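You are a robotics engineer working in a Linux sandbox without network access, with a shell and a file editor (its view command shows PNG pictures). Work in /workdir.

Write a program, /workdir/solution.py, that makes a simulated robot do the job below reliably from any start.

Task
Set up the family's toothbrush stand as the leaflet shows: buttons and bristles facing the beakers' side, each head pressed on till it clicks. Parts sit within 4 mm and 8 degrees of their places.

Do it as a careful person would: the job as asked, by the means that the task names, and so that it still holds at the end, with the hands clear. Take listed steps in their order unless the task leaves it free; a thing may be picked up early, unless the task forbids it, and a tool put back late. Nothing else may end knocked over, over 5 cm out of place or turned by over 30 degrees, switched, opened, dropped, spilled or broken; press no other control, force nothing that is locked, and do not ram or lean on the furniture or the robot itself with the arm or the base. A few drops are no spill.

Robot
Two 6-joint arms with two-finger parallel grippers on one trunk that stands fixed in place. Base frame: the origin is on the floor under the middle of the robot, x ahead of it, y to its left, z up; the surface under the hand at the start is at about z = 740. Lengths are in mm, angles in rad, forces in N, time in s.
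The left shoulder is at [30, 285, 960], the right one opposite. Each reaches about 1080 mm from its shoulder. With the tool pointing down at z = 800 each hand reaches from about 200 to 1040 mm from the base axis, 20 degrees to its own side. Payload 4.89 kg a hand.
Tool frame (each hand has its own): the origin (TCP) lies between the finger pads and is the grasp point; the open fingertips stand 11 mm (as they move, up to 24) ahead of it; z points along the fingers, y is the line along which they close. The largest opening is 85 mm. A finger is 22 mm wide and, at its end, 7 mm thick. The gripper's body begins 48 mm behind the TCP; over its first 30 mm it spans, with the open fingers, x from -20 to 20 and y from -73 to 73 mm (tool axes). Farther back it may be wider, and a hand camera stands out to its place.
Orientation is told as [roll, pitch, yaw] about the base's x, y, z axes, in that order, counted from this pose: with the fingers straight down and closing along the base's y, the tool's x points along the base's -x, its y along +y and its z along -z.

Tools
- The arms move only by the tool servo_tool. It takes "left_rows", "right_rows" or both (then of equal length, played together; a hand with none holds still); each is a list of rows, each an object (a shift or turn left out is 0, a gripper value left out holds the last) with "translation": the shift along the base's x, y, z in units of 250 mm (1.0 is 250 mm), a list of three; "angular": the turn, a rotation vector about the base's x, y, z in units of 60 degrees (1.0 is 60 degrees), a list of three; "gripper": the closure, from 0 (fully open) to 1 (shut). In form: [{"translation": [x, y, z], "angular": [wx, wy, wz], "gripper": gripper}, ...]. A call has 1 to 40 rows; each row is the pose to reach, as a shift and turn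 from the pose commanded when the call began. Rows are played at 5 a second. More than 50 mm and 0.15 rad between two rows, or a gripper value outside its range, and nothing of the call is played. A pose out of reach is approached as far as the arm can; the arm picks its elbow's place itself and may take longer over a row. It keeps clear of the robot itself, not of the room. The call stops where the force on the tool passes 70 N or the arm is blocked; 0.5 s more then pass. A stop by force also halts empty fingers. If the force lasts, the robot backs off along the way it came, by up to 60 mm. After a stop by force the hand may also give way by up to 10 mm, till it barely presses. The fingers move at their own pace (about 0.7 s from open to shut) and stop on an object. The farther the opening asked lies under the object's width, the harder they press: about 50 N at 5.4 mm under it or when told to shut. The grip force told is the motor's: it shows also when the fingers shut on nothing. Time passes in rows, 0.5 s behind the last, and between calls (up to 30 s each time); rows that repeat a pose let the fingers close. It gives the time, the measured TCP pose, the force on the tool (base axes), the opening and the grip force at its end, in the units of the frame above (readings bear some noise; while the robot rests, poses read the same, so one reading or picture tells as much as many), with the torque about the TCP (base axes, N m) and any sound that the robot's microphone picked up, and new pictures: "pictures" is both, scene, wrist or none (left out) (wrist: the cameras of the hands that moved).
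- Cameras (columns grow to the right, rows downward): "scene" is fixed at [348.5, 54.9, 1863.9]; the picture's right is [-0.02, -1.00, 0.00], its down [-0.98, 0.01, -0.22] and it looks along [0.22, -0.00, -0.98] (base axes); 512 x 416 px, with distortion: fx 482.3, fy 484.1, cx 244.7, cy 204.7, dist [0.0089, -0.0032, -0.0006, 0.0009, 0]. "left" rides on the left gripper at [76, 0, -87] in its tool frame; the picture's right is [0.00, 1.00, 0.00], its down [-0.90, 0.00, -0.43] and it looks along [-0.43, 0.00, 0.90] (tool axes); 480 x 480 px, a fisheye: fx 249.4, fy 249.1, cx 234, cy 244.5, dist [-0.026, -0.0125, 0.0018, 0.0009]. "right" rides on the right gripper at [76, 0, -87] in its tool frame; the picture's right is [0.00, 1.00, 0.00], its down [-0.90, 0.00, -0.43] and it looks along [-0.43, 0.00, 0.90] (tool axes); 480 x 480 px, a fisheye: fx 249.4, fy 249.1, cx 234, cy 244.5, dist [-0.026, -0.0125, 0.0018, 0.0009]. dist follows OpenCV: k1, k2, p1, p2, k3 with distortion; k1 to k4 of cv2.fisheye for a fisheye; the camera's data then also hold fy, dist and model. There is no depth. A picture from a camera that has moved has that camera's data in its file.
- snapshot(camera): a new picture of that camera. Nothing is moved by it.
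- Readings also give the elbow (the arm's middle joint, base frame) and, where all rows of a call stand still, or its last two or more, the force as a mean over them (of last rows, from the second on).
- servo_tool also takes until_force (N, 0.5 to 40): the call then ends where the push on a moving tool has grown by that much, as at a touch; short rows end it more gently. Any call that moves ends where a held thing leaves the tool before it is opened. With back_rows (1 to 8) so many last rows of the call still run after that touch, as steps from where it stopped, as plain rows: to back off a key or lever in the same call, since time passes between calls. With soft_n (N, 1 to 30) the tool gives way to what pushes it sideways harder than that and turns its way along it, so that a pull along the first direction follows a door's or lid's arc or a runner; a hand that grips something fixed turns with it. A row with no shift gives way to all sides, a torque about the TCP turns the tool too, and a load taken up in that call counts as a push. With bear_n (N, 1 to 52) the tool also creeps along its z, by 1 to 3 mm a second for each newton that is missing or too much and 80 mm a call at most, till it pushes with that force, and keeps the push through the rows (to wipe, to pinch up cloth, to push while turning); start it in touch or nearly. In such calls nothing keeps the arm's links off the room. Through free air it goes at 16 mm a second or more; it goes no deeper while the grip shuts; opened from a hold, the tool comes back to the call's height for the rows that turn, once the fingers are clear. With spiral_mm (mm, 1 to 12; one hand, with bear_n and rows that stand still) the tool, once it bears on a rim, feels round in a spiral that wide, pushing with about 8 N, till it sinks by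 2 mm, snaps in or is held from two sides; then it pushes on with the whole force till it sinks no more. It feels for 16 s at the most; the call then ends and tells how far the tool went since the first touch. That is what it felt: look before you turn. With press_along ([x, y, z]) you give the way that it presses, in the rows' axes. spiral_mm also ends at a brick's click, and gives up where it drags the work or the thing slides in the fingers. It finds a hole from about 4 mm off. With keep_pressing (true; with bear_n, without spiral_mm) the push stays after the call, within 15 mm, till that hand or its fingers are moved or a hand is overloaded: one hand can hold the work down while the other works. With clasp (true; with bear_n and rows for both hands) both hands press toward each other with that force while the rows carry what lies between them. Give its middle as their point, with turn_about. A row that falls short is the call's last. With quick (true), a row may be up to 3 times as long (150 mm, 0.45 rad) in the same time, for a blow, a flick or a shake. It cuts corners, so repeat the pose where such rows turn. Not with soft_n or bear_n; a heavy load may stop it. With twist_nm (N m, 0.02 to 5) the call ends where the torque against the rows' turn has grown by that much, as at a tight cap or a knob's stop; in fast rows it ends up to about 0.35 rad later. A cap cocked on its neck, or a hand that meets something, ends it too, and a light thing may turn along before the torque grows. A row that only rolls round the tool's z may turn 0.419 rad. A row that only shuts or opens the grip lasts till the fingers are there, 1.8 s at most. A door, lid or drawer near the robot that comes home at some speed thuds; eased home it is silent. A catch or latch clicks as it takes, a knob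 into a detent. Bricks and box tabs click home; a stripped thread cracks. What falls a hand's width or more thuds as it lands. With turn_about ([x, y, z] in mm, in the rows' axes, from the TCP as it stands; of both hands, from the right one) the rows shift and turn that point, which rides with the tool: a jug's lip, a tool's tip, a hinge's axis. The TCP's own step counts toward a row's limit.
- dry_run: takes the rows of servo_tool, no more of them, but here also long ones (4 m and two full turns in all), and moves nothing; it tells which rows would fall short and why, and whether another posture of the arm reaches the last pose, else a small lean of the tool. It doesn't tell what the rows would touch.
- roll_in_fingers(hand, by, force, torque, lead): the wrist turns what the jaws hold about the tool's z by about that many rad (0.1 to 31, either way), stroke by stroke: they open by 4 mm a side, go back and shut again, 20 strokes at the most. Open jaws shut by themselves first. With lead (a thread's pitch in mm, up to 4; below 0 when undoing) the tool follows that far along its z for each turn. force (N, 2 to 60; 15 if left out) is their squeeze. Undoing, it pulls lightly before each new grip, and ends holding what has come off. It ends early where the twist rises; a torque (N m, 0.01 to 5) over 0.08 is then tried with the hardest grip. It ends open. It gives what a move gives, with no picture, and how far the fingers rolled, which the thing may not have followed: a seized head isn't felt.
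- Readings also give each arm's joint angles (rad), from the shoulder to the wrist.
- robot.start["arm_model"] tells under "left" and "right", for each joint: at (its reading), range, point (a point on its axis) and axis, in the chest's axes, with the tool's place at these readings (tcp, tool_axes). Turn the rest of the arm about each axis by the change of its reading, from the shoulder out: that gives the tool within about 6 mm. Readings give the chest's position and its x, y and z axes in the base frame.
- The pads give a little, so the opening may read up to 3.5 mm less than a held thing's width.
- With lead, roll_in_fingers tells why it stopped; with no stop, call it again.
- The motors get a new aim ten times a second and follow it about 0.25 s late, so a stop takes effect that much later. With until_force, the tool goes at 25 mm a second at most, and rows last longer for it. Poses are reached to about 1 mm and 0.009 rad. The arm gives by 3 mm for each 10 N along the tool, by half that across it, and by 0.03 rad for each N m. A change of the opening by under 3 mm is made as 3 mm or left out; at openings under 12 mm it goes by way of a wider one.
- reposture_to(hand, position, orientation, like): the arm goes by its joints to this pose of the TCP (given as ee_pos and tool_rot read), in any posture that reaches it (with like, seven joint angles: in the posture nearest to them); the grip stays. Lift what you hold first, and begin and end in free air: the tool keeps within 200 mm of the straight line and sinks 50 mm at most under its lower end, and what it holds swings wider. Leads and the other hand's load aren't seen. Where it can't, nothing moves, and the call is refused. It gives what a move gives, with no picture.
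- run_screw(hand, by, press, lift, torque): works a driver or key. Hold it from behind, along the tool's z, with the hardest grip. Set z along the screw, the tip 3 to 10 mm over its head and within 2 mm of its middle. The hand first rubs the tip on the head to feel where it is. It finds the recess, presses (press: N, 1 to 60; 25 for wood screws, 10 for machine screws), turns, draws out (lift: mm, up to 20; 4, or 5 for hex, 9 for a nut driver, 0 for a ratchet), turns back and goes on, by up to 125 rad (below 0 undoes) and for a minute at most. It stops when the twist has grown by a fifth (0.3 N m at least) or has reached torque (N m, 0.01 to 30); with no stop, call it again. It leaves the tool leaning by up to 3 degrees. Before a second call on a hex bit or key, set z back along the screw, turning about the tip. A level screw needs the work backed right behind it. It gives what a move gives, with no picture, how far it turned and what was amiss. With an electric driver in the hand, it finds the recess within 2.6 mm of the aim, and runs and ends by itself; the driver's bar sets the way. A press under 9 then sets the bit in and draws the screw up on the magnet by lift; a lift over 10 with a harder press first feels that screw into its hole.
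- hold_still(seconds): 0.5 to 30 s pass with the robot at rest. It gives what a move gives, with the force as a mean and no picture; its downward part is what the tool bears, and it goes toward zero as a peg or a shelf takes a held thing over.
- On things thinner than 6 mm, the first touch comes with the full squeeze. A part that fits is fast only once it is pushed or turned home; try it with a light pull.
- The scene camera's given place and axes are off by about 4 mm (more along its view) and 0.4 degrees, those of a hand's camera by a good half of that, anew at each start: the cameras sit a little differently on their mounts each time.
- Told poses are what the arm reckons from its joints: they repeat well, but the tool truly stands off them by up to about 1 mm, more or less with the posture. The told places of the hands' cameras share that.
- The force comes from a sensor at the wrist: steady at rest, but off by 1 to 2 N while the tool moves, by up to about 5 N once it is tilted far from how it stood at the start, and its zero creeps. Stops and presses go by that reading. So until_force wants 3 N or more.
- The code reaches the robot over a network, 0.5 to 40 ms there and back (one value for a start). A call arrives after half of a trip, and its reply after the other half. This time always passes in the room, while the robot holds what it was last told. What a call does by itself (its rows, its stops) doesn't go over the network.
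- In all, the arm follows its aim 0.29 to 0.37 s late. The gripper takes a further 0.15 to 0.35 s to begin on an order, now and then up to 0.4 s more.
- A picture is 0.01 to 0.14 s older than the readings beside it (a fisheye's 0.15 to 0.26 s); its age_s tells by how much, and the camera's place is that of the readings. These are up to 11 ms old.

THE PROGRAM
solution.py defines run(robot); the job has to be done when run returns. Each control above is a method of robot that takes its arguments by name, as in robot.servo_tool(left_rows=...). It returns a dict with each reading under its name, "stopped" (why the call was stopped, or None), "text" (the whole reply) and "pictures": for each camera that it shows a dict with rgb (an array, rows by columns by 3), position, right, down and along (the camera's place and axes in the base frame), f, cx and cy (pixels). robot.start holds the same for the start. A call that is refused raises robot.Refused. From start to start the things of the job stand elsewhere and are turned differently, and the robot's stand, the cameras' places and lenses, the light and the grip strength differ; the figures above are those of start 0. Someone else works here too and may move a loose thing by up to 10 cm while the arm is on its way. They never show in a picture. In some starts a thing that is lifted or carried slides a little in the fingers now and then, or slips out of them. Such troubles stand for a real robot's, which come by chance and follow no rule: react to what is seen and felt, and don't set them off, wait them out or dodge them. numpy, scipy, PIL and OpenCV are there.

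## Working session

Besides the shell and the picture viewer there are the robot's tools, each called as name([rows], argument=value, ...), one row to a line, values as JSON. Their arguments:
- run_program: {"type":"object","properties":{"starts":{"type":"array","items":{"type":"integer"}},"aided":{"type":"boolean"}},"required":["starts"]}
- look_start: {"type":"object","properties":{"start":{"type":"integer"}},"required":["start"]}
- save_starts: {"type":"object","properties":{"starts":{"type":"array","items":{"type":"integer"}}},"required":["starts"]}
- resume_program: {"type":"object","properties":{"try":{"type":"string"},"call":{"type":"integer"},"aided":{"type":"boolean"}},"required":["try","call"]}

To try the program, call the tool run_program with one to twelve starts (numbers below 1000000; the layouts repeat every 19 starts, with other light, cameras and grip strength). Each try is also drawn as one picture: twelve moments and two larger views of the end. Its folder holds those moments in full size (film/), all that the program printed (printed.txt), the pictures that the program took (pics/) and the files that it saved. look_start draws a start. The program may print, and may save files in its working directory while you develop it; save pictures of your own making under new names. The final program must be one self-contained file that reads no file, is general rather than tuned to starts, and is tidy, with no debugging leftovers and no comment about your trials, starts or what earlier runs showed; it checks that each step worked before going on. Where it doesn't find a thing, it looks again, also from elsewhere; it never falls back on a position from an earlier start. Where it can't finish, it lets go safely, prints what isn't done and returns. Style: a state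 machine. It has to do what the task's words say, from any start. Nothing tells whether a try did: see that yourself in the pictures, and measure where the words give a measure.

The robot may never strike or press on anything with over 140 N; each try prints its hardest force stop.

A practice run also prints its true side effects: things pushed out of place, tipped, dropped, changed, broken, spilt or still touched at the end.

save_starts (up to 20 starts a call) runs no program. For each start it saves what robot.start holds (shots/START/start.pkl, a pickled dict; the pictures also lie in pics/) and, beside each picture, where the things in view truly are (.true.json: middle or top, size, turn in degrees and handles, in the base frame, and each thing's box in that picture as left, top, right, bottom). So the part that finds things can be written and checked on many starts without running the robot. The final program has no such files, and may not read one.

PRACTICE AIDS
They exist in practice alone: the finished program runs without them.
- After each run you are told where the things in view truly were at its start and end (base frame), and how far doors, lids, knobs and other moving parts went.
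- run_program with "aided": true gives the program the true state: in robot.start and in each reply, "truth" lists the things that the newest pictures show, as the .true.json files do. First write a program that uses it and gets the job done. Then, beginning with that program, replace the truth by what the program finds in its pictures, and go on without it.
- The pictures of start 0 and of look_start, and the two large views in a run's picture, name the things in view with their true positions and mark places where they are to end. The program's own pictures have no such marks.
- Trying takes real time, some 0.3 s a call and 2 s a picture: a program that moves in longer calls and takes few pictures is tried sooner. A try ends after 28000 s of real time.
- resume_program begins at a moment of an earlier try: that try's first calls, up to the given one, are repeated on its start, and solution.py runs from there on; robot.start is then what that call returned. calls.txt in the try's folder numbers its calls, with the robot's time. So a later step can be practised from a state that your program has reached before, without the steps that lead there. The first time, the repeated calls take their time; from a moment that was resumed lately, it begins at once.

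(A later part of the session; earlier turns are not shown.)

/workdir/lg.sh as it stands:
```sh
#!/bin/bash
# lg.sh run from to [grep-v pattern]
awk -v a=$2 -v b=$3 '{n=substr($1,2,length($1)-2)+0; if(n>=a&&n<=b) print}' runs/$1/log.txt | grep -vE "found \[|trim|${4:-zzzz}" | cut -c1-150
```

run_program(starts=[13,32,0,2,5,7,8,9])

```text
start 13: the program ran to its end; ended at 1331 s after 543 calls; force stops 0; side effects: none; picture: runs/021_start13/film.png
truly, at the start (base frame, mm): toothbrush stand middle [893.0, 104.0, 760.0], turned -27.0 degrees; pink toothbrush handle middle [714.0, 299.0, 819.0], turned -68.0 degrees; pink marker ring middle [911.0, -267.0, 744.0], turned 165.0 degrees; head cover middle [682.0, 223.0, 753.0], turned -152.0 degrees; blue toothbrush handle middle [917.0, 280.0, 819.0], turned -74.0 degrees; blue marker ring middle [967.0, -117.0, 744.0], turned -57.0 degrees; head cover middle [623.0, 44.0, 753.0], turned 43.0 degrees; green toothbrush handle middle [806.0, 297.0, 819.0], turned -66.0 degrees; green marker ring middle [655.0, -279.0, 744.0], turned 150.0 degrees; head cover middle [744.0, 408.0, 753.0], turned 83.0 degrees; purple rinsing beaker middle [627.0, 152.0, 780.0], turned -5.0 degrees; teal rinsing beaker middle [645.0, 422.0, 780.0], turned -79.0 degrees; clear hood middle [887.0, -128.0, 779.0], turned 73.0 degrees; red toothpaste tube middle [651.0, -35.0, 806.0], turned -105.0 degrees; brush head middle [775.0, -169.0, 788.0], turned -97.0 degrees; brush head middle [769.0, -214.0, 788.0], turned -97.0 degrees
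truly, at the end (base frame, mm): toothbrush stand middle [881.0, 104.0, 760.0], turned -27.0 degrees; pink toothbrush handle middle [805.0, 186.0, 827.0], turned -27.0 degrees; pink marker ring middle [805.0, 186.0, 882.0], turned 168.0 degrees; head cover middle [857.0, 154.0, 945.0], turned 152.0 degrees; blue toothbrush handle middle [859.0, 159.0, 827.0], turned -27.0 degrees; blue marker ring middle [859.0, 159.0, 882.0], turned -90.0 degrees; head cover middle [910.0, 126.0, 945.0], turned 152.0 degrees; green toothbrush handle middle [913.0, 131.0, 827.0], turned -27.0 degrees; green marker ring middle [913.0, 132.0, 882.0], turned 146.0 degrees; head cover middle [803.0, 181.0, 945.0], turned 153.0 degrees; purple rinsing beaker middle [776.0, 124.0, 788.0], turned -14.0 degrees; teal rinsing beaker middle [843.0, 90.0, 788.0], turned -76.0 degrees; clear hood middle [945.0, 37.0, 802.0], turned 152.0 degrees; red toothpaste tube middle [619.0, 8.0, 806.0], turned -9.0 degrees; brush head middle [804.0, 183.0, 921.0], turned -27.0 degrees; brush head middle [858.0, 156.0, 921.0], turned -27.0 degrees
[95] Approach: the blue ring is not where it was
[406] The hood doesn't sit right.
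[542] Not done: tube

start 32: the program ran to its end; ended at 1070 s after 481 calls; force stops 0; side effects: none; picture: runs/021_start32/film.png
truly, at the start (base frame, mm): toothbrush stand middle [893.0, 104.0, 760.0], turned -27.0 degrees; pink toothbrush handle middle [714.0, 299.0, 819.0], turned -68.0 degrees; pink marker ring middle [911.0, -267.0, 744.0], turned 165.0 degrees; head cover middle [682.0, 223.0, 753.0], turned -152.0 degrees; blue toothbrush handle middle [917.0, 280.0, 819.0], turned -74.0 degrees; blue marker ring middle [967.0, -117.0, 744.0], turned -57.0 degrees; head cover middle [623.0, 44.0, 753.0], turned 43.0 degrees; green toothbrush handle middle [806.0, 297.0, 819.0], turned -66.0 degrees; green marker ring middle [655.0, -279.0, 744.0], turned 150.0 degrees; head cover middle [744.0, 408.0, 753.0], turned 83.0 degrees; purple rinsing beaker middle [627.0, 152.0, 780.0], turned -5.0 degrees; teal rinsing beaker middle [645.0, 422.0, 780.0], turned -79.0 degrees; clear hood middle [887.0, -128.0, 779.0], turned 73.0 degrees; red toothpaste tube middle [651.0, -35.0, 806.0], turned -105.0 degrees; brush head middle [775.0, -169.0, 788.0], turned -97.0 degrees; brush head middle [769.0, -214.0, 788.0], turned -97.0 degrees
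truly, at the end (base frame, mm): toothbrush stand middle [856.0, 103.0, 760.0], turned -29.0 degrees; pink toothbrush handle middle [782.0, 187.0, 827.0], turned -29.0 degrees; pink marker ring middle [782.0, 186.0, 882.0], turned 160.0 degrees; head cover middle [833.0, 154.0, 945.0], turned 151.0 degrees; blue toothbrush handle middle [835.0, 158.0, 827.0], turned -29.0 degrees; blue marker ring middle [835.0, 158.0, 882.0], turned 4.0 degrees; head cover middle [885.0, 124.0, 945.0], turned 152.0 degrees; green toothbrush handle middle [888.0, 129.0, 827.0], turned -29.0 degrees; head cover middle [780.0, 182.0, 946.0], turned 151.0 degrees; purple rinsing beaker middle [750.0, 126.0, 788.0], turned -3.0 degrees; teal rinsing beaker middle [818.0, 90.0, 788.0], turned -77.0 degrees; clear hood middle [919.0, 34.0, 802.0], turned 151.0 degrees; red toothpaste tube middle [963.0, 89.0, 814.0], turned -29.0 degrees; brush head middle [781.0, 184.0, 922.0], turned -28.0 degrees; brush head middle [834.0, 155.0, 921.0], turned -28.0 degrees; brush head middle [886.0, 126.0, 921.0], turned -28.0 degrees
[340] The hood doesn't sit right.
[384] Insert: the hood doesn't go into its place
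[480] The toothbrush stand is set up.

start 0: the program ran to its end; ended at 1269 s after 499 calls; force stops 0; side effects: none; picture: runs/021_start0/film.png
truly, at the start (base frame, mm): toothbrush stand middle [612.0, 58.0, 760.0], turned 129.0 degrees; pink toothbrush handle middle [751.0, 493.0, 819.0], turned -99.0 degrees; pink marker ring middle [734.0, -137.0, 744.0], turned 141.0 degrees; head cover middle [547.0, 361.0, 753.0], turned 25.0 degrees; blue toothbrush handle middle [784.0, 321.0, 819.0], turned -64.0 degrees; blue marker ring middle [571.0, -188.0, 744.0], turned -80.0 degrees; head cover middle [695.0, 267.0, 753.0], turned -77.0 degrees; green toothbrush handle middle [855.0, 312.0, 819.0], turned -106.0 degrees; green marker ring middle [541.0, -253.0, 744.0], turned 99.0 degrees; head cover middle [752.0, 406.0, 753.0], turned 123.0 degrees; purple rinsing beaker middle [548.0, 429.0, 780.0], turned 78.0 degrees; teal rinsing beaker middle [824.0, 171.0, 780.0], turned -137.0 degrees; clear hood middle [499.0, -159.0, 779.0], turned 54.0 degrees; red toothpaste tube middle [534.0, -300.0, 806.0], turned -10.0 degrees; brush head middle [672.0, -148.0, 788.0], turned -106.0 degrees; brush head middle [659.0, -192.0, 788.0], turned -106.0 degrees
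truly, at the end (base frame, mm): toothbrush stand middle [612.0, 58.0, 760.0], turned 129.0 degrees; pink toothbrush handle middle [650.0, -47.0, 827.0], turned 129.0 degrees; pink marker ring middle [650.0, -47.0, 882.0], turned 143.0 degrees; head cover middle [616.0, 2.0, 945.0], turned -51.0 degrees; blue toothbrush handle middle [612.0, -1.0, 827.0], turned 130.0 degrees; blue marker ring middle [612.0, -1.0, 882.0], turned -82.0 degrees; head cover middle [577.0, 49.0, 945.0], turned -52.0 degrees; green toothbrush handle middle [573.0, 46.0, 827.0], turned 130.0 degrees; green marker ring middle [574.0, 46.0, 882.0], turned 105.0 degrees; head cover middle [653.0, -44.0, 945.0], turned 130.0 degrees; purple rinsing beaker middle [701.0, -2.0, 788.0], turned 82.0 degrees; teal rinsing beaker middle [654.0, 56.0, 788.0], turned -159.0 degrees; clear hood middle [580.0, 145.0, 802.0], turned 129.0 degrees; red toothpaste tube middle [520.0, 111.0, 814.0], turned -50.0 degrees; brush head middle [614.0, 1.0, 922.0], turned 130.0 degrees; brush head middle [567.0, 157.0, 797.0], turned 129.0 degrees
[174] Carry: the hand has lost its load (practice)
[243] Carry: the hand has lost its load (practice)
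[322] Grasp: the fingers meet something on their way down to the head
[338] Grasp: the fingers meet something on their way down to the head
[410] Carry: the hand has lost its load (practice)
[498] The toothbrush stand is set up.

start 2: the program ran to its end; ended at 1910 s after 707 calls; force stops 0; side effects: none; picture: runs/021_start2/film.png
truly, at the start (base frame, mm): toothbrush stand middle [771.0, 94.0, 760.0], turned 177.0 degrees; pink toothbrush handle middle [768.0, 409.0, 819.0], turned -108.0 degrees; pink marker ring middle [752.0, -462.0, 744.0], turned 25.0 degrees; head cover middle [619.0, 259.0, 753.0], turned 115.0 degrees; blue toothbrush handle middle [780.0, 239.0, 819.0], turned -88.0 degrees; blue marker ring middle [761.0, -59.0, 744.0], turned -168.0 degrees; head cover middle [661.0, 210.0, 753.0], turned 17.0 degrees; green toothbrush handle middle [614.0, 210.0, 819.0], turned -62.0 degrees; green marker ring middle [526.0, -240.0, 744.0], turned 55.0 degrees; head cover middle [545.0, 320.0, 753.0], turned 47.0 degrees; purple rinsing beaker middle [863.0, 320.0, 780.0], turned -105.0 degrees; teal rinsing beaker middle [537.0, 388.0, 780.0], turned -94.0 degrees; clear hood middle [758.0, -330.0, 779.0], turned 90.0 degrees; red toothpaste tube middle [504.0, 48.0, 806.0], turned 105.0 degrees; brush head middle [614.0, -183.0, 788.0], turned -88.0 degrees; brush head middle [616.0, -229.0, 788.0], turned -88.0 degrees
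truly, at the end (base frame, mm): toothbrush stand middle [771.0, 94.0, 760.0], turned 177.0 degrees; pink toothbrush handle middle [873.0, 50.0, 827.0], turned 177.0 degrees; head cover middle [873.0, 56.0, 945.0], turned 177.0 degrees; blue toothbrush handle middle [814.0, 54.0, 827.0], turned 177.0 degrees; head cover middle [754.0, 62.0, 945.0], turned -2.0 degrees; green toothbrush handle middle [754.0, 57.0, 827.0], turned 178.0 degrees; green marker ring middle [754.0, 58.0, 882.0], turned 96.0 degrees; head cover middle [813.0, 59.0, 945.0], turned -3.0 degrees; purple rinsing beaker middle [874.0, 120.0, 788.0], turned -102.0 degrees; teal rinsing beaker middle [801.0, 124.0, 788.0], turned -101.0 degrees; clear hood middle [685.0, 129.0, 802.0], turned 177.0 degrees; red toothpaste tube middle [668.0, 62.0, 814.0], turned 177.0 degrees; brush head middle [667.0, 128.0, 797.0], turned 177.0 degrees; brush head middle [873.0, 54.0, 921.0], turned 178.0 degrees; brush head middle [814.0, 57.0, 921.0], turned 177.0 degrees; brush head middle [754.0, 60.0, 921.0], turned 177.0 degrees
[89] Carry: the hand has lost its load (practice)
[147] Carry: the left arm stopped in row 12 (left hand): the held thing left the tool; the commanded pose is now the measured one
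[186] Carry: the left arm stopped in row 11 (left hand): the held thing left the tool; the commanded pose is now the measured one
[319] Carry: the hand has lost its load (practice)
[357] Carry: the arm can't set the cover down as it sits in the fingers
[394] Carry: the arm can't set the cover down as it sits in the fingers
[424] Align: the left arm stopped in row 2 (left hand): the held thing left the tool; the commanded pose is now the measured one
[491] Carry: the arm can't set the head down as it sits in the fingers
[518] Carry: the arm can't set the head down as it sits in the fingers
[666] Carry: the hand has lost its load (practice)
[706] The toothbrush stand is set up.

start 5: the program ran to its end; ended at 1408 s after 533 calls; force stops 0; side effects: none; picture: runs/021_start5/film.png
truly, at the start (base frame, mm): toothbrush stand middle [767.0, 66.0, 760.0], turned 86.0 degrees; pink toothbrush handle middle [842.0, 459.0, 819.0], turned -101.0 degrees; pink marker ring middle [531.0, -38.0, 744.0], turned -130.0 degrees; head cover middle [898.0, 484.0, 753.0], turned 165.0 degrees; blue toothbrush handle middle [623.0, 390.0, 819.0], turned -85.0 degrees; blue marker ring middle [458.0, -52.0, 744.0], turned 37.0 degrees; head cover middle [469.0, 307.0, 753.0], turned -100.0 degrees; green toothbrush handle middle [676.0, 379.0, 819.0], turned -109.0 degrees; green marker ring middle [618.0, -361.0, 744.0], turned -22.0 degrees; head cover middle [579.0, 291.0, 753.0], turned -156.0 degrees; purple rinsing beaker middle [483.0, 184.0, 780.0], turned -152.0 degrees; teal rinsing beaker middle [546.0, 415.0, 780.0], turned 180.0 degrees; clear hood middle [766.0, -249.0, 779.0], turned -130.0 degrees; red toothpaste tube middle [552.0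, 27.0, 806.0], turned -17.0 degrees; brush head middle [635.0, -103.0, 788.0], turned -104.0 degrees; brush head middle [623.0, -147.0, 788.0], turned -104.0 degrees
truly, at the end (base frame, mm): toothbrush stand middle [767.0, 66.0, 760.0], turned 86.0 degrees; pink toothbrush handle middle [722.0, -36.0, 827.0], turned 83.0 degrees; head cover middle [735.0, 83.0, 945.0], turned 85.0 degrees; blue toothbrush handle middle [725.0, 24.0, 827.0], turned 86.0 degrees; blue marker ring middle [726.0, 24.0, 882.0], turned 36.0 degrees; head cover middle [727.0, -36.0, 945.0], turned -94.0 degrees; green toothbrush handle middle [729.0, 83.0, 827.0], turned 86.0 degrees; green marker ring middle [729.0, 84.0, 882.0], turned -18.0 degrees; head cover middle [731.0, 24.0, 945.0], turned -94.0 degrees; purple rinsing beaker middle [790.0, -40.0, 788.0], turned -159.0 degrees; teal rinsing beaker middle [794.0, 36.0, 788.0], turned 172.0 degrees; clear hood middle [803.0, 151.0, 802.0], turned -94.0 degrees; red toothpaste tube middle [736.0, 168.0, 814.0], turned -96.0 degrees; brush head middle [729.0, 24.0, 921.0], turned 86.0 degrees; brush head middle [733.0, 83.0, 921.0], turned 86.0 degrees; brush head middle [725.0, -36.0, 921.0], turned 86.0 degrees
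[27] Carry: the hand has lost its load (practice)
[235] Carry: the hand has lost its load (practice)
[366] Carry: the hand has lost its load (practice)
[532] The toothbrush stand is set up.

start 7: the program ran to its end; ended at 1934 s after 679 calls; force stops 0; side effects: none; picture: runs/021_start7/film.png
truly, at the start (base frame, mm): toothbrush stand middle [653.0, 2.0, 760.0], turned 102.0 degrees; pink toothbrush handle middle [765.0, 360.0, 819.0], turned -63.0 degrees; pink marker ring middle [493.0, -58.0, 744.0], turned -140.0 degrees; head cover middle [488.0, 231.0, 753.0], turned 55.0 degrees; blue toothbrush handle middle [732.0, 219.0, 819.0], turned -116.0 degrees; blue marker ring middle [845.0, -304.0, 744.0], turned 105.0 degrees; head cover middle [518.0, 45.0, 753.0], turned -173.0 degrees; green toothbrush handle middle [670.0, 320.0, 819.0], turned -122.0 degrees; green marker ring middle [489.0, -388.0, 744.0], turned 137.0 degrees; head cover middle [874.0, 365.0, 753.0], turned 154.0 degrees; purple rinsing beaker middle [659.0, 454.0, 780.0], turned 116.0 degrees; teal rinsing beaker middle [489.0, 305.0, 780.0], turned 110.0 degrees; clear hood middle [504.0, -161.0, 779.0], turned -108.0 degrees; red toothpaste tube middle [585.0, -254.0, 806.0], turned 4.0 degrees; brush head middle [715.0, -206.0, 788.0], turned -86.0 degrees; brush head middle [718.0, -252.0, 788.0], turned -86.0 degrees
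truly, at the end (base frame, mm): toothbrush stand middle [653.0, 2.0, 760.0], turned 102.0 degrees; pink toothbrush handle middle [637.0, -108.0, 827.0], turned 102.0 degrees; pink marker ring middle [637.0, -108.0, 882.0], turned -146.0 degrees; head cover middle [618.0, 9.0, 945.0], turned 102.0 degrees; blue toothbrush handle middle [624.0, -49.0, 827.0], turned 102.0 degrees; blue marker ring middle [624.0, -50.0, 882.0], turned 101.0 degrees; head cover middle [630.0, -48.0, 945.0], turned 101.0 degrees; green toothbrush handle middle [612.0, 9.0, 827.0], turned 98.0 degrees; green marker ring middle [612.0, 8.0, 882.0], turned 137.0 degrees; head cover middle [642.0, -107.0, 945.0], turned 101.0 degrees; purple rinsing beaker middle [174.0, 633.0, 25.0], turned 62.0 degrees; teal rinsing beaker middle [688.0, -20.0, 788.0], turned 113.0 degrees; clear hood middle [504.0, -161.0, 779.0], turned -108.0 degrees; red toothpaste tube middle [595.0, 92.0, 814.0], turned 105.0 degrees; brush head middle [569.0, 34.0, 747.0], turned 10.0 degrees; brush head middle [615.0, 10.0, 921.0], turned 102.0 degrees
[55] Carry: the left arm stopped in row 4 (left hand): the held thing left the tool; the commanded pose is now the measured one
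[96] Carry: the hand has lost its load (practice)
[168] Carry: the hand has lost its load (practice)
[372] Align: the head doesn't go into its place
[413] Grasp: the left arm stopped in row 7 (left hand): the held thing left the tool; the commanded pose is now the measured one
[438] Carry: the arm can't set the head down as it sits in the fingers
[465] Carry: the arm can't set the head down as it sits in the fingers
[501] Carry: the left arm stopped in row 9 (left hand): the held thing left the tool; the commanded pose is now the measured one
[538] Carry: the hand has lost its load (practice)
[575] Align: the tube doesn't go into its place
[650] Verify: the tube has not stayed in its place
[678] Not done: spare head 2, hood, purple beaker, tube

start 8: the program ran to its end; ended at 1905 s after 716 calls; force stops 0; side effects: none; picture: runs/021_start8/film.png
truly, at the start (base frame, mm): toothbrush stand middle [737.0, 110.0, 760.0], turned 103.0 degrees; pink toothbrush handle middle [790.0, 457.0, 819.0], turned -111.0 degrees; pink marker ring middle [859.0, -88.0, 744.0], turned -166.0 degrees; head cover middle [757.0, 319.0, 753.0], turned -126.0 degrees; blue toothbrush handle middle [900.0, 295.0, 819.0], turned -110.0 degrees; blue marker ring middle [790.0, -196.0, 744.0], turned -63.0 degrees; head cover middle [941.0, 419.0, 753.0], turned 58.0 degrees; green toothbrush handle middle [799.0, 404.0, 819.0], turned -84.0 degrees; green marker ring middle [756.0, -339.0, 744.0], turned 61.0 degrees; head cover middle [597.0, 306.0, 753.0], turned -116.0 degrees; purple rinsing beaker middle [885.0, 519.0, 780.0], turned 1.0 degrees; teal rinsing beaker middle [717.0, 415.0, 780.0], turned 14.0 degrees; clear hood middle [841.0, -135.0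, 779.0], turned -2.0 degrees; red toothpaste tube middle [591.0, -201.0, 806.0], turned -90.0 degrees; brush head middle [701.0, -151.0, 788.0], turned -90.0 degrees; brush head middle [701.0, -197.0, 788.0], turned -90.0 degrees
truly, at the end (base frame, mm): toothbrush stand middle [737.0, 110.0, 760.0], turned 103.0 degrees; pink toothbrush handle middle [723.0, -1.0, 827.0], turned 103.0 degrees; head cover middle [714.0, 60.0, 945.0], turned -77.0 degrees; blue toothbrush handle middle [710.0, 58.0, 827.0], turned 103.0 degrees; blue marker ring middle [710.0, 58.0, 882.0], turned -60.0 degrees; head cover middle [728.0, 1.0, 945.0], turned 102.0 degrees; green toothbrush handle middle [697.0, 116.0, 827.0], turned 103.0 degrees; green marker ring middle [696.0, 117.0, 882.0], turned 55.0 degrees; head cover middle [701.0, 117.0, 945.0], turned -78.0 degrees; purple rinsing beaker middle [789.0, 15.0, 788.0], turned -4.0 degrees; teal rinsing beaker middle [773.0, 89.0, 788.0], turned 16.0 degrees; clear hood middle [747.0, 201.0, 802.0], turned 103.0 degrees; red toothpaste tube middle [677.0, 199.0, 814.0], turned -76.0 degrees; brush head middle [713.0, 59.0, 921.0], turned 102.0 degrees; brush head middle [726.0, 0.0, 921.0], turned 103.0 degrees; brush head middle [700.0, 117.0, 921.0], turned 103.0 degrees
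[26] Carry: the hand has lost its load (practice)
[90] Approach: the pink ring can't be made out
[163] Carry: the hand has lost its load (practice)
[280] Carry: the hand has lost its load (practice)
[348] Align: the cover doesn't go into its place
[481] Gauge: the right arm stopped in row 7 (right hand): the held thing left the tool; the commanded pose is now the measured one
[503] Carry: the arm can't set the head down as it sits in the fingers
[530] Carry: the arm can't set the head down as it sits in the fingers
[576] Carry: the arm can't set the head down as it sits in the fingers
[715] The toothbrush stand is set up.

start 9: the program ran to its end; ended at 2270 s after 815 calls; force stops 0; side effects: none; picture: runs/021_start9/film.png
truly, at the start (base frame, mm): toothbrush stand middle [592.0, 22.0, 760.0], turned -113.0 degrees; pink toothbrush handle middle [885.0, 321.0, 819.0], turned -72.0 degrees; pink marker ring middle [763.0, -174.0, 744.0], turned -72.0 degrees; head cover middle [502.0, 415.0, 753.0], turned 88.0 degrees; blue toothbrush handle middle [780.0, 225.0, 819.0], turned -68.0 degrees; blue marker ring middle [460.0, -306.0, 744.0], turned -50.0 degrees; head cover middle [805.0, 435.0, 753.0], turned -73.0 degrees; green toothbrush handle middle [874.0, 257.0, 819.0], turned -73.0 degrees; green marker ring middle [565.0, -390.0, 744.0], turned -101.0 degrees; head cover middle [523.0, 314.0, 753.0], turned -21.0 degrees; purple rinsing beaker middle [791.0, 36.0, 780.0], turned 67.0 degrees; teal rinsing beaker middle [549.0, 541.0, 780.0], turned 101.0 degrees; clear hood middle [528.0, -249.0, 779.0], turned 171.0 degrees; red toothpaste tube middle [741.0, -344.0, 806.0], turned 46.0 degrees; brush head middle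 [655.0, -185.0, 788.0], turned -94.0 degrees; brush head middle [651.0, -231.0, 788.0], turned -94.0 degrees
truly, at the end (base frame, mm): toothbrush stand middle [592.0, 22.0, 760.0], turned -113.0 degrees; pink toothbrush handle middle [668.0, 104.0, 827.0], turned -114.0 degrees; pink marker ring middle [668.0, 104.0, 882.0], turned -69.0 degrees; head cover middle [616.0, -5.0, 945.0], turned 66.0 degrees; blue toothbrush handle middle [644.0, 48.0, 827.0], turned -113.0 degrees; blue marker ring middle [645.0, 48.0, 882.0], turned -45.0 degrees; head cover middle [663.0, 106.0, 945.0], turned -114.0 degrees; green toothbrush handle middle [621.0, -7.0, 827.0], turned -113.0 degrees; green marker ring middle [621.0, -7.0, 882.0], turned -98.0 degrees; head cover middle [639.0, 50.0, 945.0], turned 66.0 degrees; purple rinsing beaker middle [605.0, 129.0, 788.0], turned 72.0 degrees; teal rinsing beaker middle [575.0, 60.0, 788.0], turned 94.0 degrees; clear hood middle [529.0, -47.0, 802.0], turned 67.0 degrees; red toothpaste tube middle [588.0, -84.0, 814.0], turned 65.0 degrees; brush head middle [641.0, 49.0, 921.0], turned -113.0 degrees; brush head middle [524.0, -64.0, 798.0], turned -114.0 degrees
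[180] Carry: the hand has lost its load (practice)
[237] Carry: the hand has lost its load (practice)
[303] Align: the cover doesn't go into its place
[372] Gauge: the cover doesn't keep still in the fingers
[399] Carry: the arm can't set the cover down as it sits in the fingers
[513] Carry: the arm can't set the head down as it sits in the fingers
[561] Carry: the right arm stopped in row 16 (right hand): the arm was blocked (hand on something outside); the commanded pose is now the measured one
[573] Carry: the right arm stopped in row 33 (right hand): the arm was blocked (hand on something outside); the commanded pose is now the measured one
[585] Carry: the right arm stopped in row 31 (right hand): the arm was blocked; the commanded pose is now the measured one
[685] Carry: the hand has lost its load (practice)
[814] The toothbrush stand is set up.
```

```bash
cd /workdir && ls runs | tail -9 && for s in 13 32; do grep -hE "== slide|slid |placing" runs/021_start$s/log.txt | cut -c1-150; done; ./lg.sh 021_start9 513 600 "head pan|stops so|lies|sought|rack|stand|slide " | cut -c1-140 | awk '{k=$0; sub(/^\[[0-9]+\] /,"",k); if(!(k in seen)) print; seen[k]=1}'
```

```text
020_start13
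021_start0
021_start13
021_start2
021_start32
021_start5
021_start7
021_start8
021_start9
[15] placing costs [ 0.   1.9  3.1  0.   0.   0.7  0.   0.2  4.   0.   0.2  1.5  2.3  6.1  1.6  0.6  0.5 30. ]
[15] == slide stand left -30.9 [-53.4   0.    0. ] 0
[19]   slid [-22.6   0.5   0.6] [ 0.4 -0.1 -0.2]
[457] == slide tube left 0.6 [-41.4  37.7   0. ] 0
[461]   slid [-40.9  38.1  -0. ] [ 0.1 -0.2  0.7]
[15] placing costs [ 0.   1.9  3.1  0.   0.   0.7  0.   0.2  4.   0.   0.2  1.5  2.3  6.1  1.6  0.6  0.5 30. ]
[15] == slide stand left -30.8 [-53.4   0.    0. ] 0
[20]   slid [-52.    0.2   0.8] [ 5.3  0.6 -0.2]
[513]   refit head 0.5 -0.2 0.6 / 0.0 38.9 0.0 0.40 0.68 0.85 76
[513] PRINT Carry: the arm can't set the head down as it sits in the fingers
[531]   identified head [742.6 -53.1 746.1] 95 44 0.62 3
[531] == setting the head down right 0 0.5 90
[534]   refit head 0.8 1.4 0.0 / 0.0 -0.0 -0.3 0.43 0.58 0.81 126
[537] grip 13.7 40.8 [-0.6  0.8  0.8]
[537]   refit head -0.1 0.3 -0.0 / 0.0 -0.0 0.0 0.49 0.55 0.80 101
[539]   refit head -0.1 -0.0 -1.2 / 0.0 -1.5 0.0 0.55 0.61 0.87 112
[540]   miss 0.0 -42.1 -4.0 / -0.1 0.2 -0.1
[542]   miss -0.1 -5.2 -0.7 / -0.1 0.2 -0.1
[544]   insert [0 0] True 0.9 of 0.0 [0.5 0.  0.5]
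[552]   identified head [ 720.  -114.1  746.6] 95 -90 0.72 4
[552] == setting the head down right 0 7.3 50
[555]   refit head 0.4 -0.1 0.0 / -0.0 -0.0 0.1 0.54 0.67 0.92 112
[558] grip 13.3 38.3 [ 0.1 -1.5  1.4]
[558]   refit head -0.1 0.3 -0.0 / 0.0 0.0 -0.2 0.59 0.66 0.95 63
[560]   refit head 1.6 -0.0 3.9 / 0.0 22.9 -0.0 0.57 0.65 0.82 65
[561] TEXT the right wrist leant on something, up to 85 N
[561] TEXT hardest press of base, trunk or arm so far: 84 N
[561] TEXT stopped in row 16 (right hand): the arm was blocked (hand on something outside); the commanded pose is now the measured one
[561] PRINT Carry: the right arm stopped in row 16 (right hand): the arm was blocked (hand on something outside); the commanded pose is now 
[562] TEXT the right wrist leant on something, up to 10 N
[573] TEXT the right wrist leant on something, up to 81 N
[573] TEXT stopped in row 33 (right hand): the arm was blocked (hand on something outside); the commanded pose is now the measured one
[573] PRINT Carry: the right arm stopped in row 33 (right hand): the arm was blocked (hand on something outside); the commanded pose is now 
[585] TEXT the right wrist leant on something, up to 34 N
[585] TEXT stopped in row 31 (right hand): the arm was blocked; the commanded pose is now the measured one
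[585] PRINT Carry: the right arm stopped in row 31 (right hand): the arm was blocked; the commanded pose is now the measured one
```

```bash
cd /workdir && for s in 0 2 5 7 8 9; do echo "--- $s"; grep -hE "DROP |== setting|== slide|slid |identified|PRINT|False$" runs/021_start$s/log.txt | cut -c1-75 | sed -E 's/PRINT //; s/identified/id/; s/\.[0-9]+ +/ /g; s/the (left|right) arm stopped in row.*/LOST/; s/the hand has lost.*//; s/the arm can.t set.*/CANT/' | tr '\n' ';' | sed 's/setting the //g; s/  */ /g' | cut -c1-1900; echo; done
```

```text
--- 0
[171] DROP head [ 640 -172 1043.6];[174] Carry: ;[188] id head [ 613 -196 746.8] 90 -91 0 4;[240] DROP cover [695 267 943.2];[243] Carry: ;[258] id cover [689 271 754. ] 0 106 1 4;[316] == head down right 0 11 50;[322] Grasp: the fingers meet something on their way down to the head;[332] == head down right 0 11 40;[338] Grasp: the fingers meet something on their way down to the head;[348] == head down right 0 11 50;[369] id head [499 -39 774.4] 0 135 0 4;[407] DROP hood [ 498 -157 969.8];[410] Carry: ;[424] id hood [ 497 -158 778.3] 0 55 0 4;[498] The toothbrush stand is set up.;

--- 2
[86] DROP blue ring [760 -57 808.3];[89] Carry: ;[103] id blue ring [752 -51 748.5] 90 147 0 4;[103] == blue ring down right 0 8 50;[123] id blue ring [618 -60. 745. ] 0 120 0 4;[147] Carry: LOST;[162] id green ring [662. -62 744.8] 0 5 0 4;[186] Carry: LOST;[200] id head [682 -78 747.5] 90 -98 0 4;[316] DROP cover [661 211 866.5];[319] Carry: ;[334] id cover [626 296 753.8] 180 5 0 4;[349] == cover down left 90 6 135;[357] Carry: CANT;[376] id cover [724 253 753.7] 180 -2 0 4;[376] == cover down left 0 7 135;[394] Carry: CANT;[414] id cover [516 170 750.7] 90 -102 0 4;[414] == cover down left 0 0 90;[424] Align: LOST;[440] id cover [579 -84.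 754.2] 0 -86 0 4;[483] == head down right 0 6 50;[491] Carry: CANT;[510] id head [697 -82 747.5] 90 -8 0 4;[510] == head down right 0 7 40;[518] Carry: CANT;[537] id head [715 -87 747.3] 90 -12 0 4;[537] == head down right 0 7 50;[559] id head [620 -59 774.9] 0 91 0 4;[663] DROP tube [504 48 860.3];[666] Carry: ;[681] id tube [511 52 806.3] 0 -62 0 4;[706] The toothbrush stand is set up.;

--- 5
[24] DROP pink handle [831 414 876.5];[27] Carry: ;[42] id pink handle [831 414 805. ] 0 -120 0 4;[232] DROP cover [469 308 914.8];[235] Carry: ;[250] id cover [477 308 753.4] 0 -100 0 4;[363] DROP hood [ 774 -163 1019.7];[366] Carry: ;[380] id hood [643 -77 779. ] 96 135 0 3;[398] == slide hood left 7 [-36 42 0. ] 0;[403] slid [-36 42 0.4] [ 0 -0 -0.6];[417] id hood [625 -46 770.7] 97 122 0 3;[417] == hood down left 90 1 90;[438] id hood [601 159 760.1] 90 -91 0 4;[438] == hood down left 90 8 60;[457] id hood [599 124 778.8] 0 -1 0 4;[532] The toothbrush stand is set up.;

--- 7
[55] Carry: LOST;[70] id green handle [674 320 805.1] 0 -134 0 4;[93] DROP pink ring [495 -55 865. ];[96] Carry: ;[111] id pink ring [493 -55 744.8] 0 52 0 4;[165] DROP head [ 702 -188. 984. ];[168] Carry: ;[183] id head [ 686 -149 768. ] 52 98 0 4;[349] == head down right 0 6 40;[372] Align: the head doesn't go into its place;[388] id head [528. 3 746.9] 90 -43 0 2;[388] == head down left 0 0 90;[406] id head [501 15 747.5] 90 90 0 3;[406] == head down left 0 6 50;[413] Grasp: LOST;[429] id head [473 8 747.5] 90 80 0 4;[429] == head down right 0 6 50;[438] Carry: CANT;[456] id head [491 11 747.7] 90 -148 0 4;[456] == head down left 0 6 40;[465] Carry: CANT;[484] id head [ 886 -171 746.9] 90 93 0 4;[501] Carry: LOST;[511] sought purple beaker False;[535] DROP tube [ 585 -251 978.8];[538] Carry: ;[548] sought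 purple beaker False;[553] id tube [ 552 -338 753. ] 97 -90 0 4;[553] == tube down right 90 7 50;[575] Align: the tube doesn't go into its place;[589] sought purple beaker False;[594] id tube [ 460 -104 752.8] 96 -106 0 4;[594] == slide tube left 6 [ 45 138 0. ] 0;[599] slid [ 45 138 -0.2] [-1 0 -0.6];[610] sought purple beaker False;[614] id tube [515 19 752.6] 96 -122 0 3;[614] == tube down left 90 7 50;[635] id tube [498 -12 806.7] 0 176 0 4;[650] Verify: the tube has not stayed in its place;[660] sought purple beaker False;[660] sought tube False;[669] sought purple beaker False;[669] sought tube False;[678] sought purple beaker False;[678] sought tube False;[678] Not done: spare head 2, hood, purple beaker, tube;

--- 8
[23] DROP pink handle [791. 459. 936.];[26] Carry: ;[41] id pink handle [790 458 805. ] 0 -112 0 4;[90] Approach: the pink ring can't be made out;[106] id pink ring [859 -88 744.7] 0 15 0 4;[160] DROP head [ 703 -149 963.1];[163] Carry: ;[277] DROP cover [597 307 894.6];[280] Carry: ;[295] id cover [643 302 752.2] 90 -11 0 4;[326] == cover down left 90 6 50;[348] Align: the cover doesn't go into its place;[366] id cover [598 -24 752.5] 90 -92 0 4;[366] == cover down left 90 0 90;[385] id cover [601 14 752.5] 91 90 0 3;[385] == cover down left 0 6 50;[406] id cover [600 1. 754.2] 0 -91 0 3;[481] Gauge: LOST;[495] id head [574. 244 747.5] 90 -8 0 4;[495] == head down left 0 6 50;[503] Carry: CANT;[522] id head [640 275 747.4] 90 9 0 4;[522] == head down left 0 10 40;[530] Carry: CANT;[549] id head [631 339 746.3] 95 32 0 4;[549] == head down left 0 0 90;[567] id head [602 35 745.9] 95 89 0 3;[567] == head down right 0 7 50;[576] Carry: CANT;[597] id head [599 12. 774.7] 0 172 0 4;[715] The toothbrush stand is set up.;

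--- 9
[177] DROP head [ 637 -215 976.6];[180] Carry: ;[195] id head [ 553. -196 747.2] 90 91 0 4;[234] DROP cover [503 415 928.9];[237] Carry: ;[251] id cover [537 416 752.7] 90 17 0 3;[281] == cover down left 90 6 40;[303] Align: the cover doesn't go into its place;[323] id cover [800 164 752.6] 90 -91 0 4;[323] == cover down left 90 0 90;[343] id cover [800 173 752.6] 90 89 0 4;[343] == cover down left 90 6 50;[372] Gauge: the cover doesn't keep still in the fingers;[391] id cover [801 141. 752.5] 90 -90 0 4;[391] == cover down left 90 0 90;[399] Carry: CANT;[418] id cover [840 379. 752.5] 90 89 0 4;[418] == cover down left 90 7 40;[440] id cover [800 165. 754.2] 0 178 0 4;[485] == slide head right 7 [55 -8. 0. ] 0;[489] slid [55 -7 0. ] [-1 0 0.3];[505] id head [ 599 -191 747.3] 90 120 0 4;[505] == head down right 0 12 40;[513] Carry: CANT;[531] id head [742 -53 746.1] 95 44 0 3;[531] == head down right 0 0 90;[552] id head [ 720. -114 746.6] 95 -90 0 4;[552] == head down right 0 7 50;[561] Carry: LOST;[573] Carry: LOST;[585] Carry: LOST;[604] id head [732 -83 747.5] 90 83 0 4;[604] == head down right 0 0 90;[625] id head [ 719 -114 747.4] 90 -91 0 4;[625] == head down right 0 7 50;[646] id head [719 -79 774.7] 0 87 0 4;[682] DROP hood [ 529 -242 908.8];[685] Carry: ;[699] id hood [ 521 -167 760.2] 90 73 0 4;[699] == hood down right 90 0 90;[720] id hood [ 719 -118 760.5] 90 -90 0 4;[720] == hood down right 90 6 50;[739] id hood [719 -80 779. ] 0 -45 0 4;[814] The toothbrush stand is set up.;
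```

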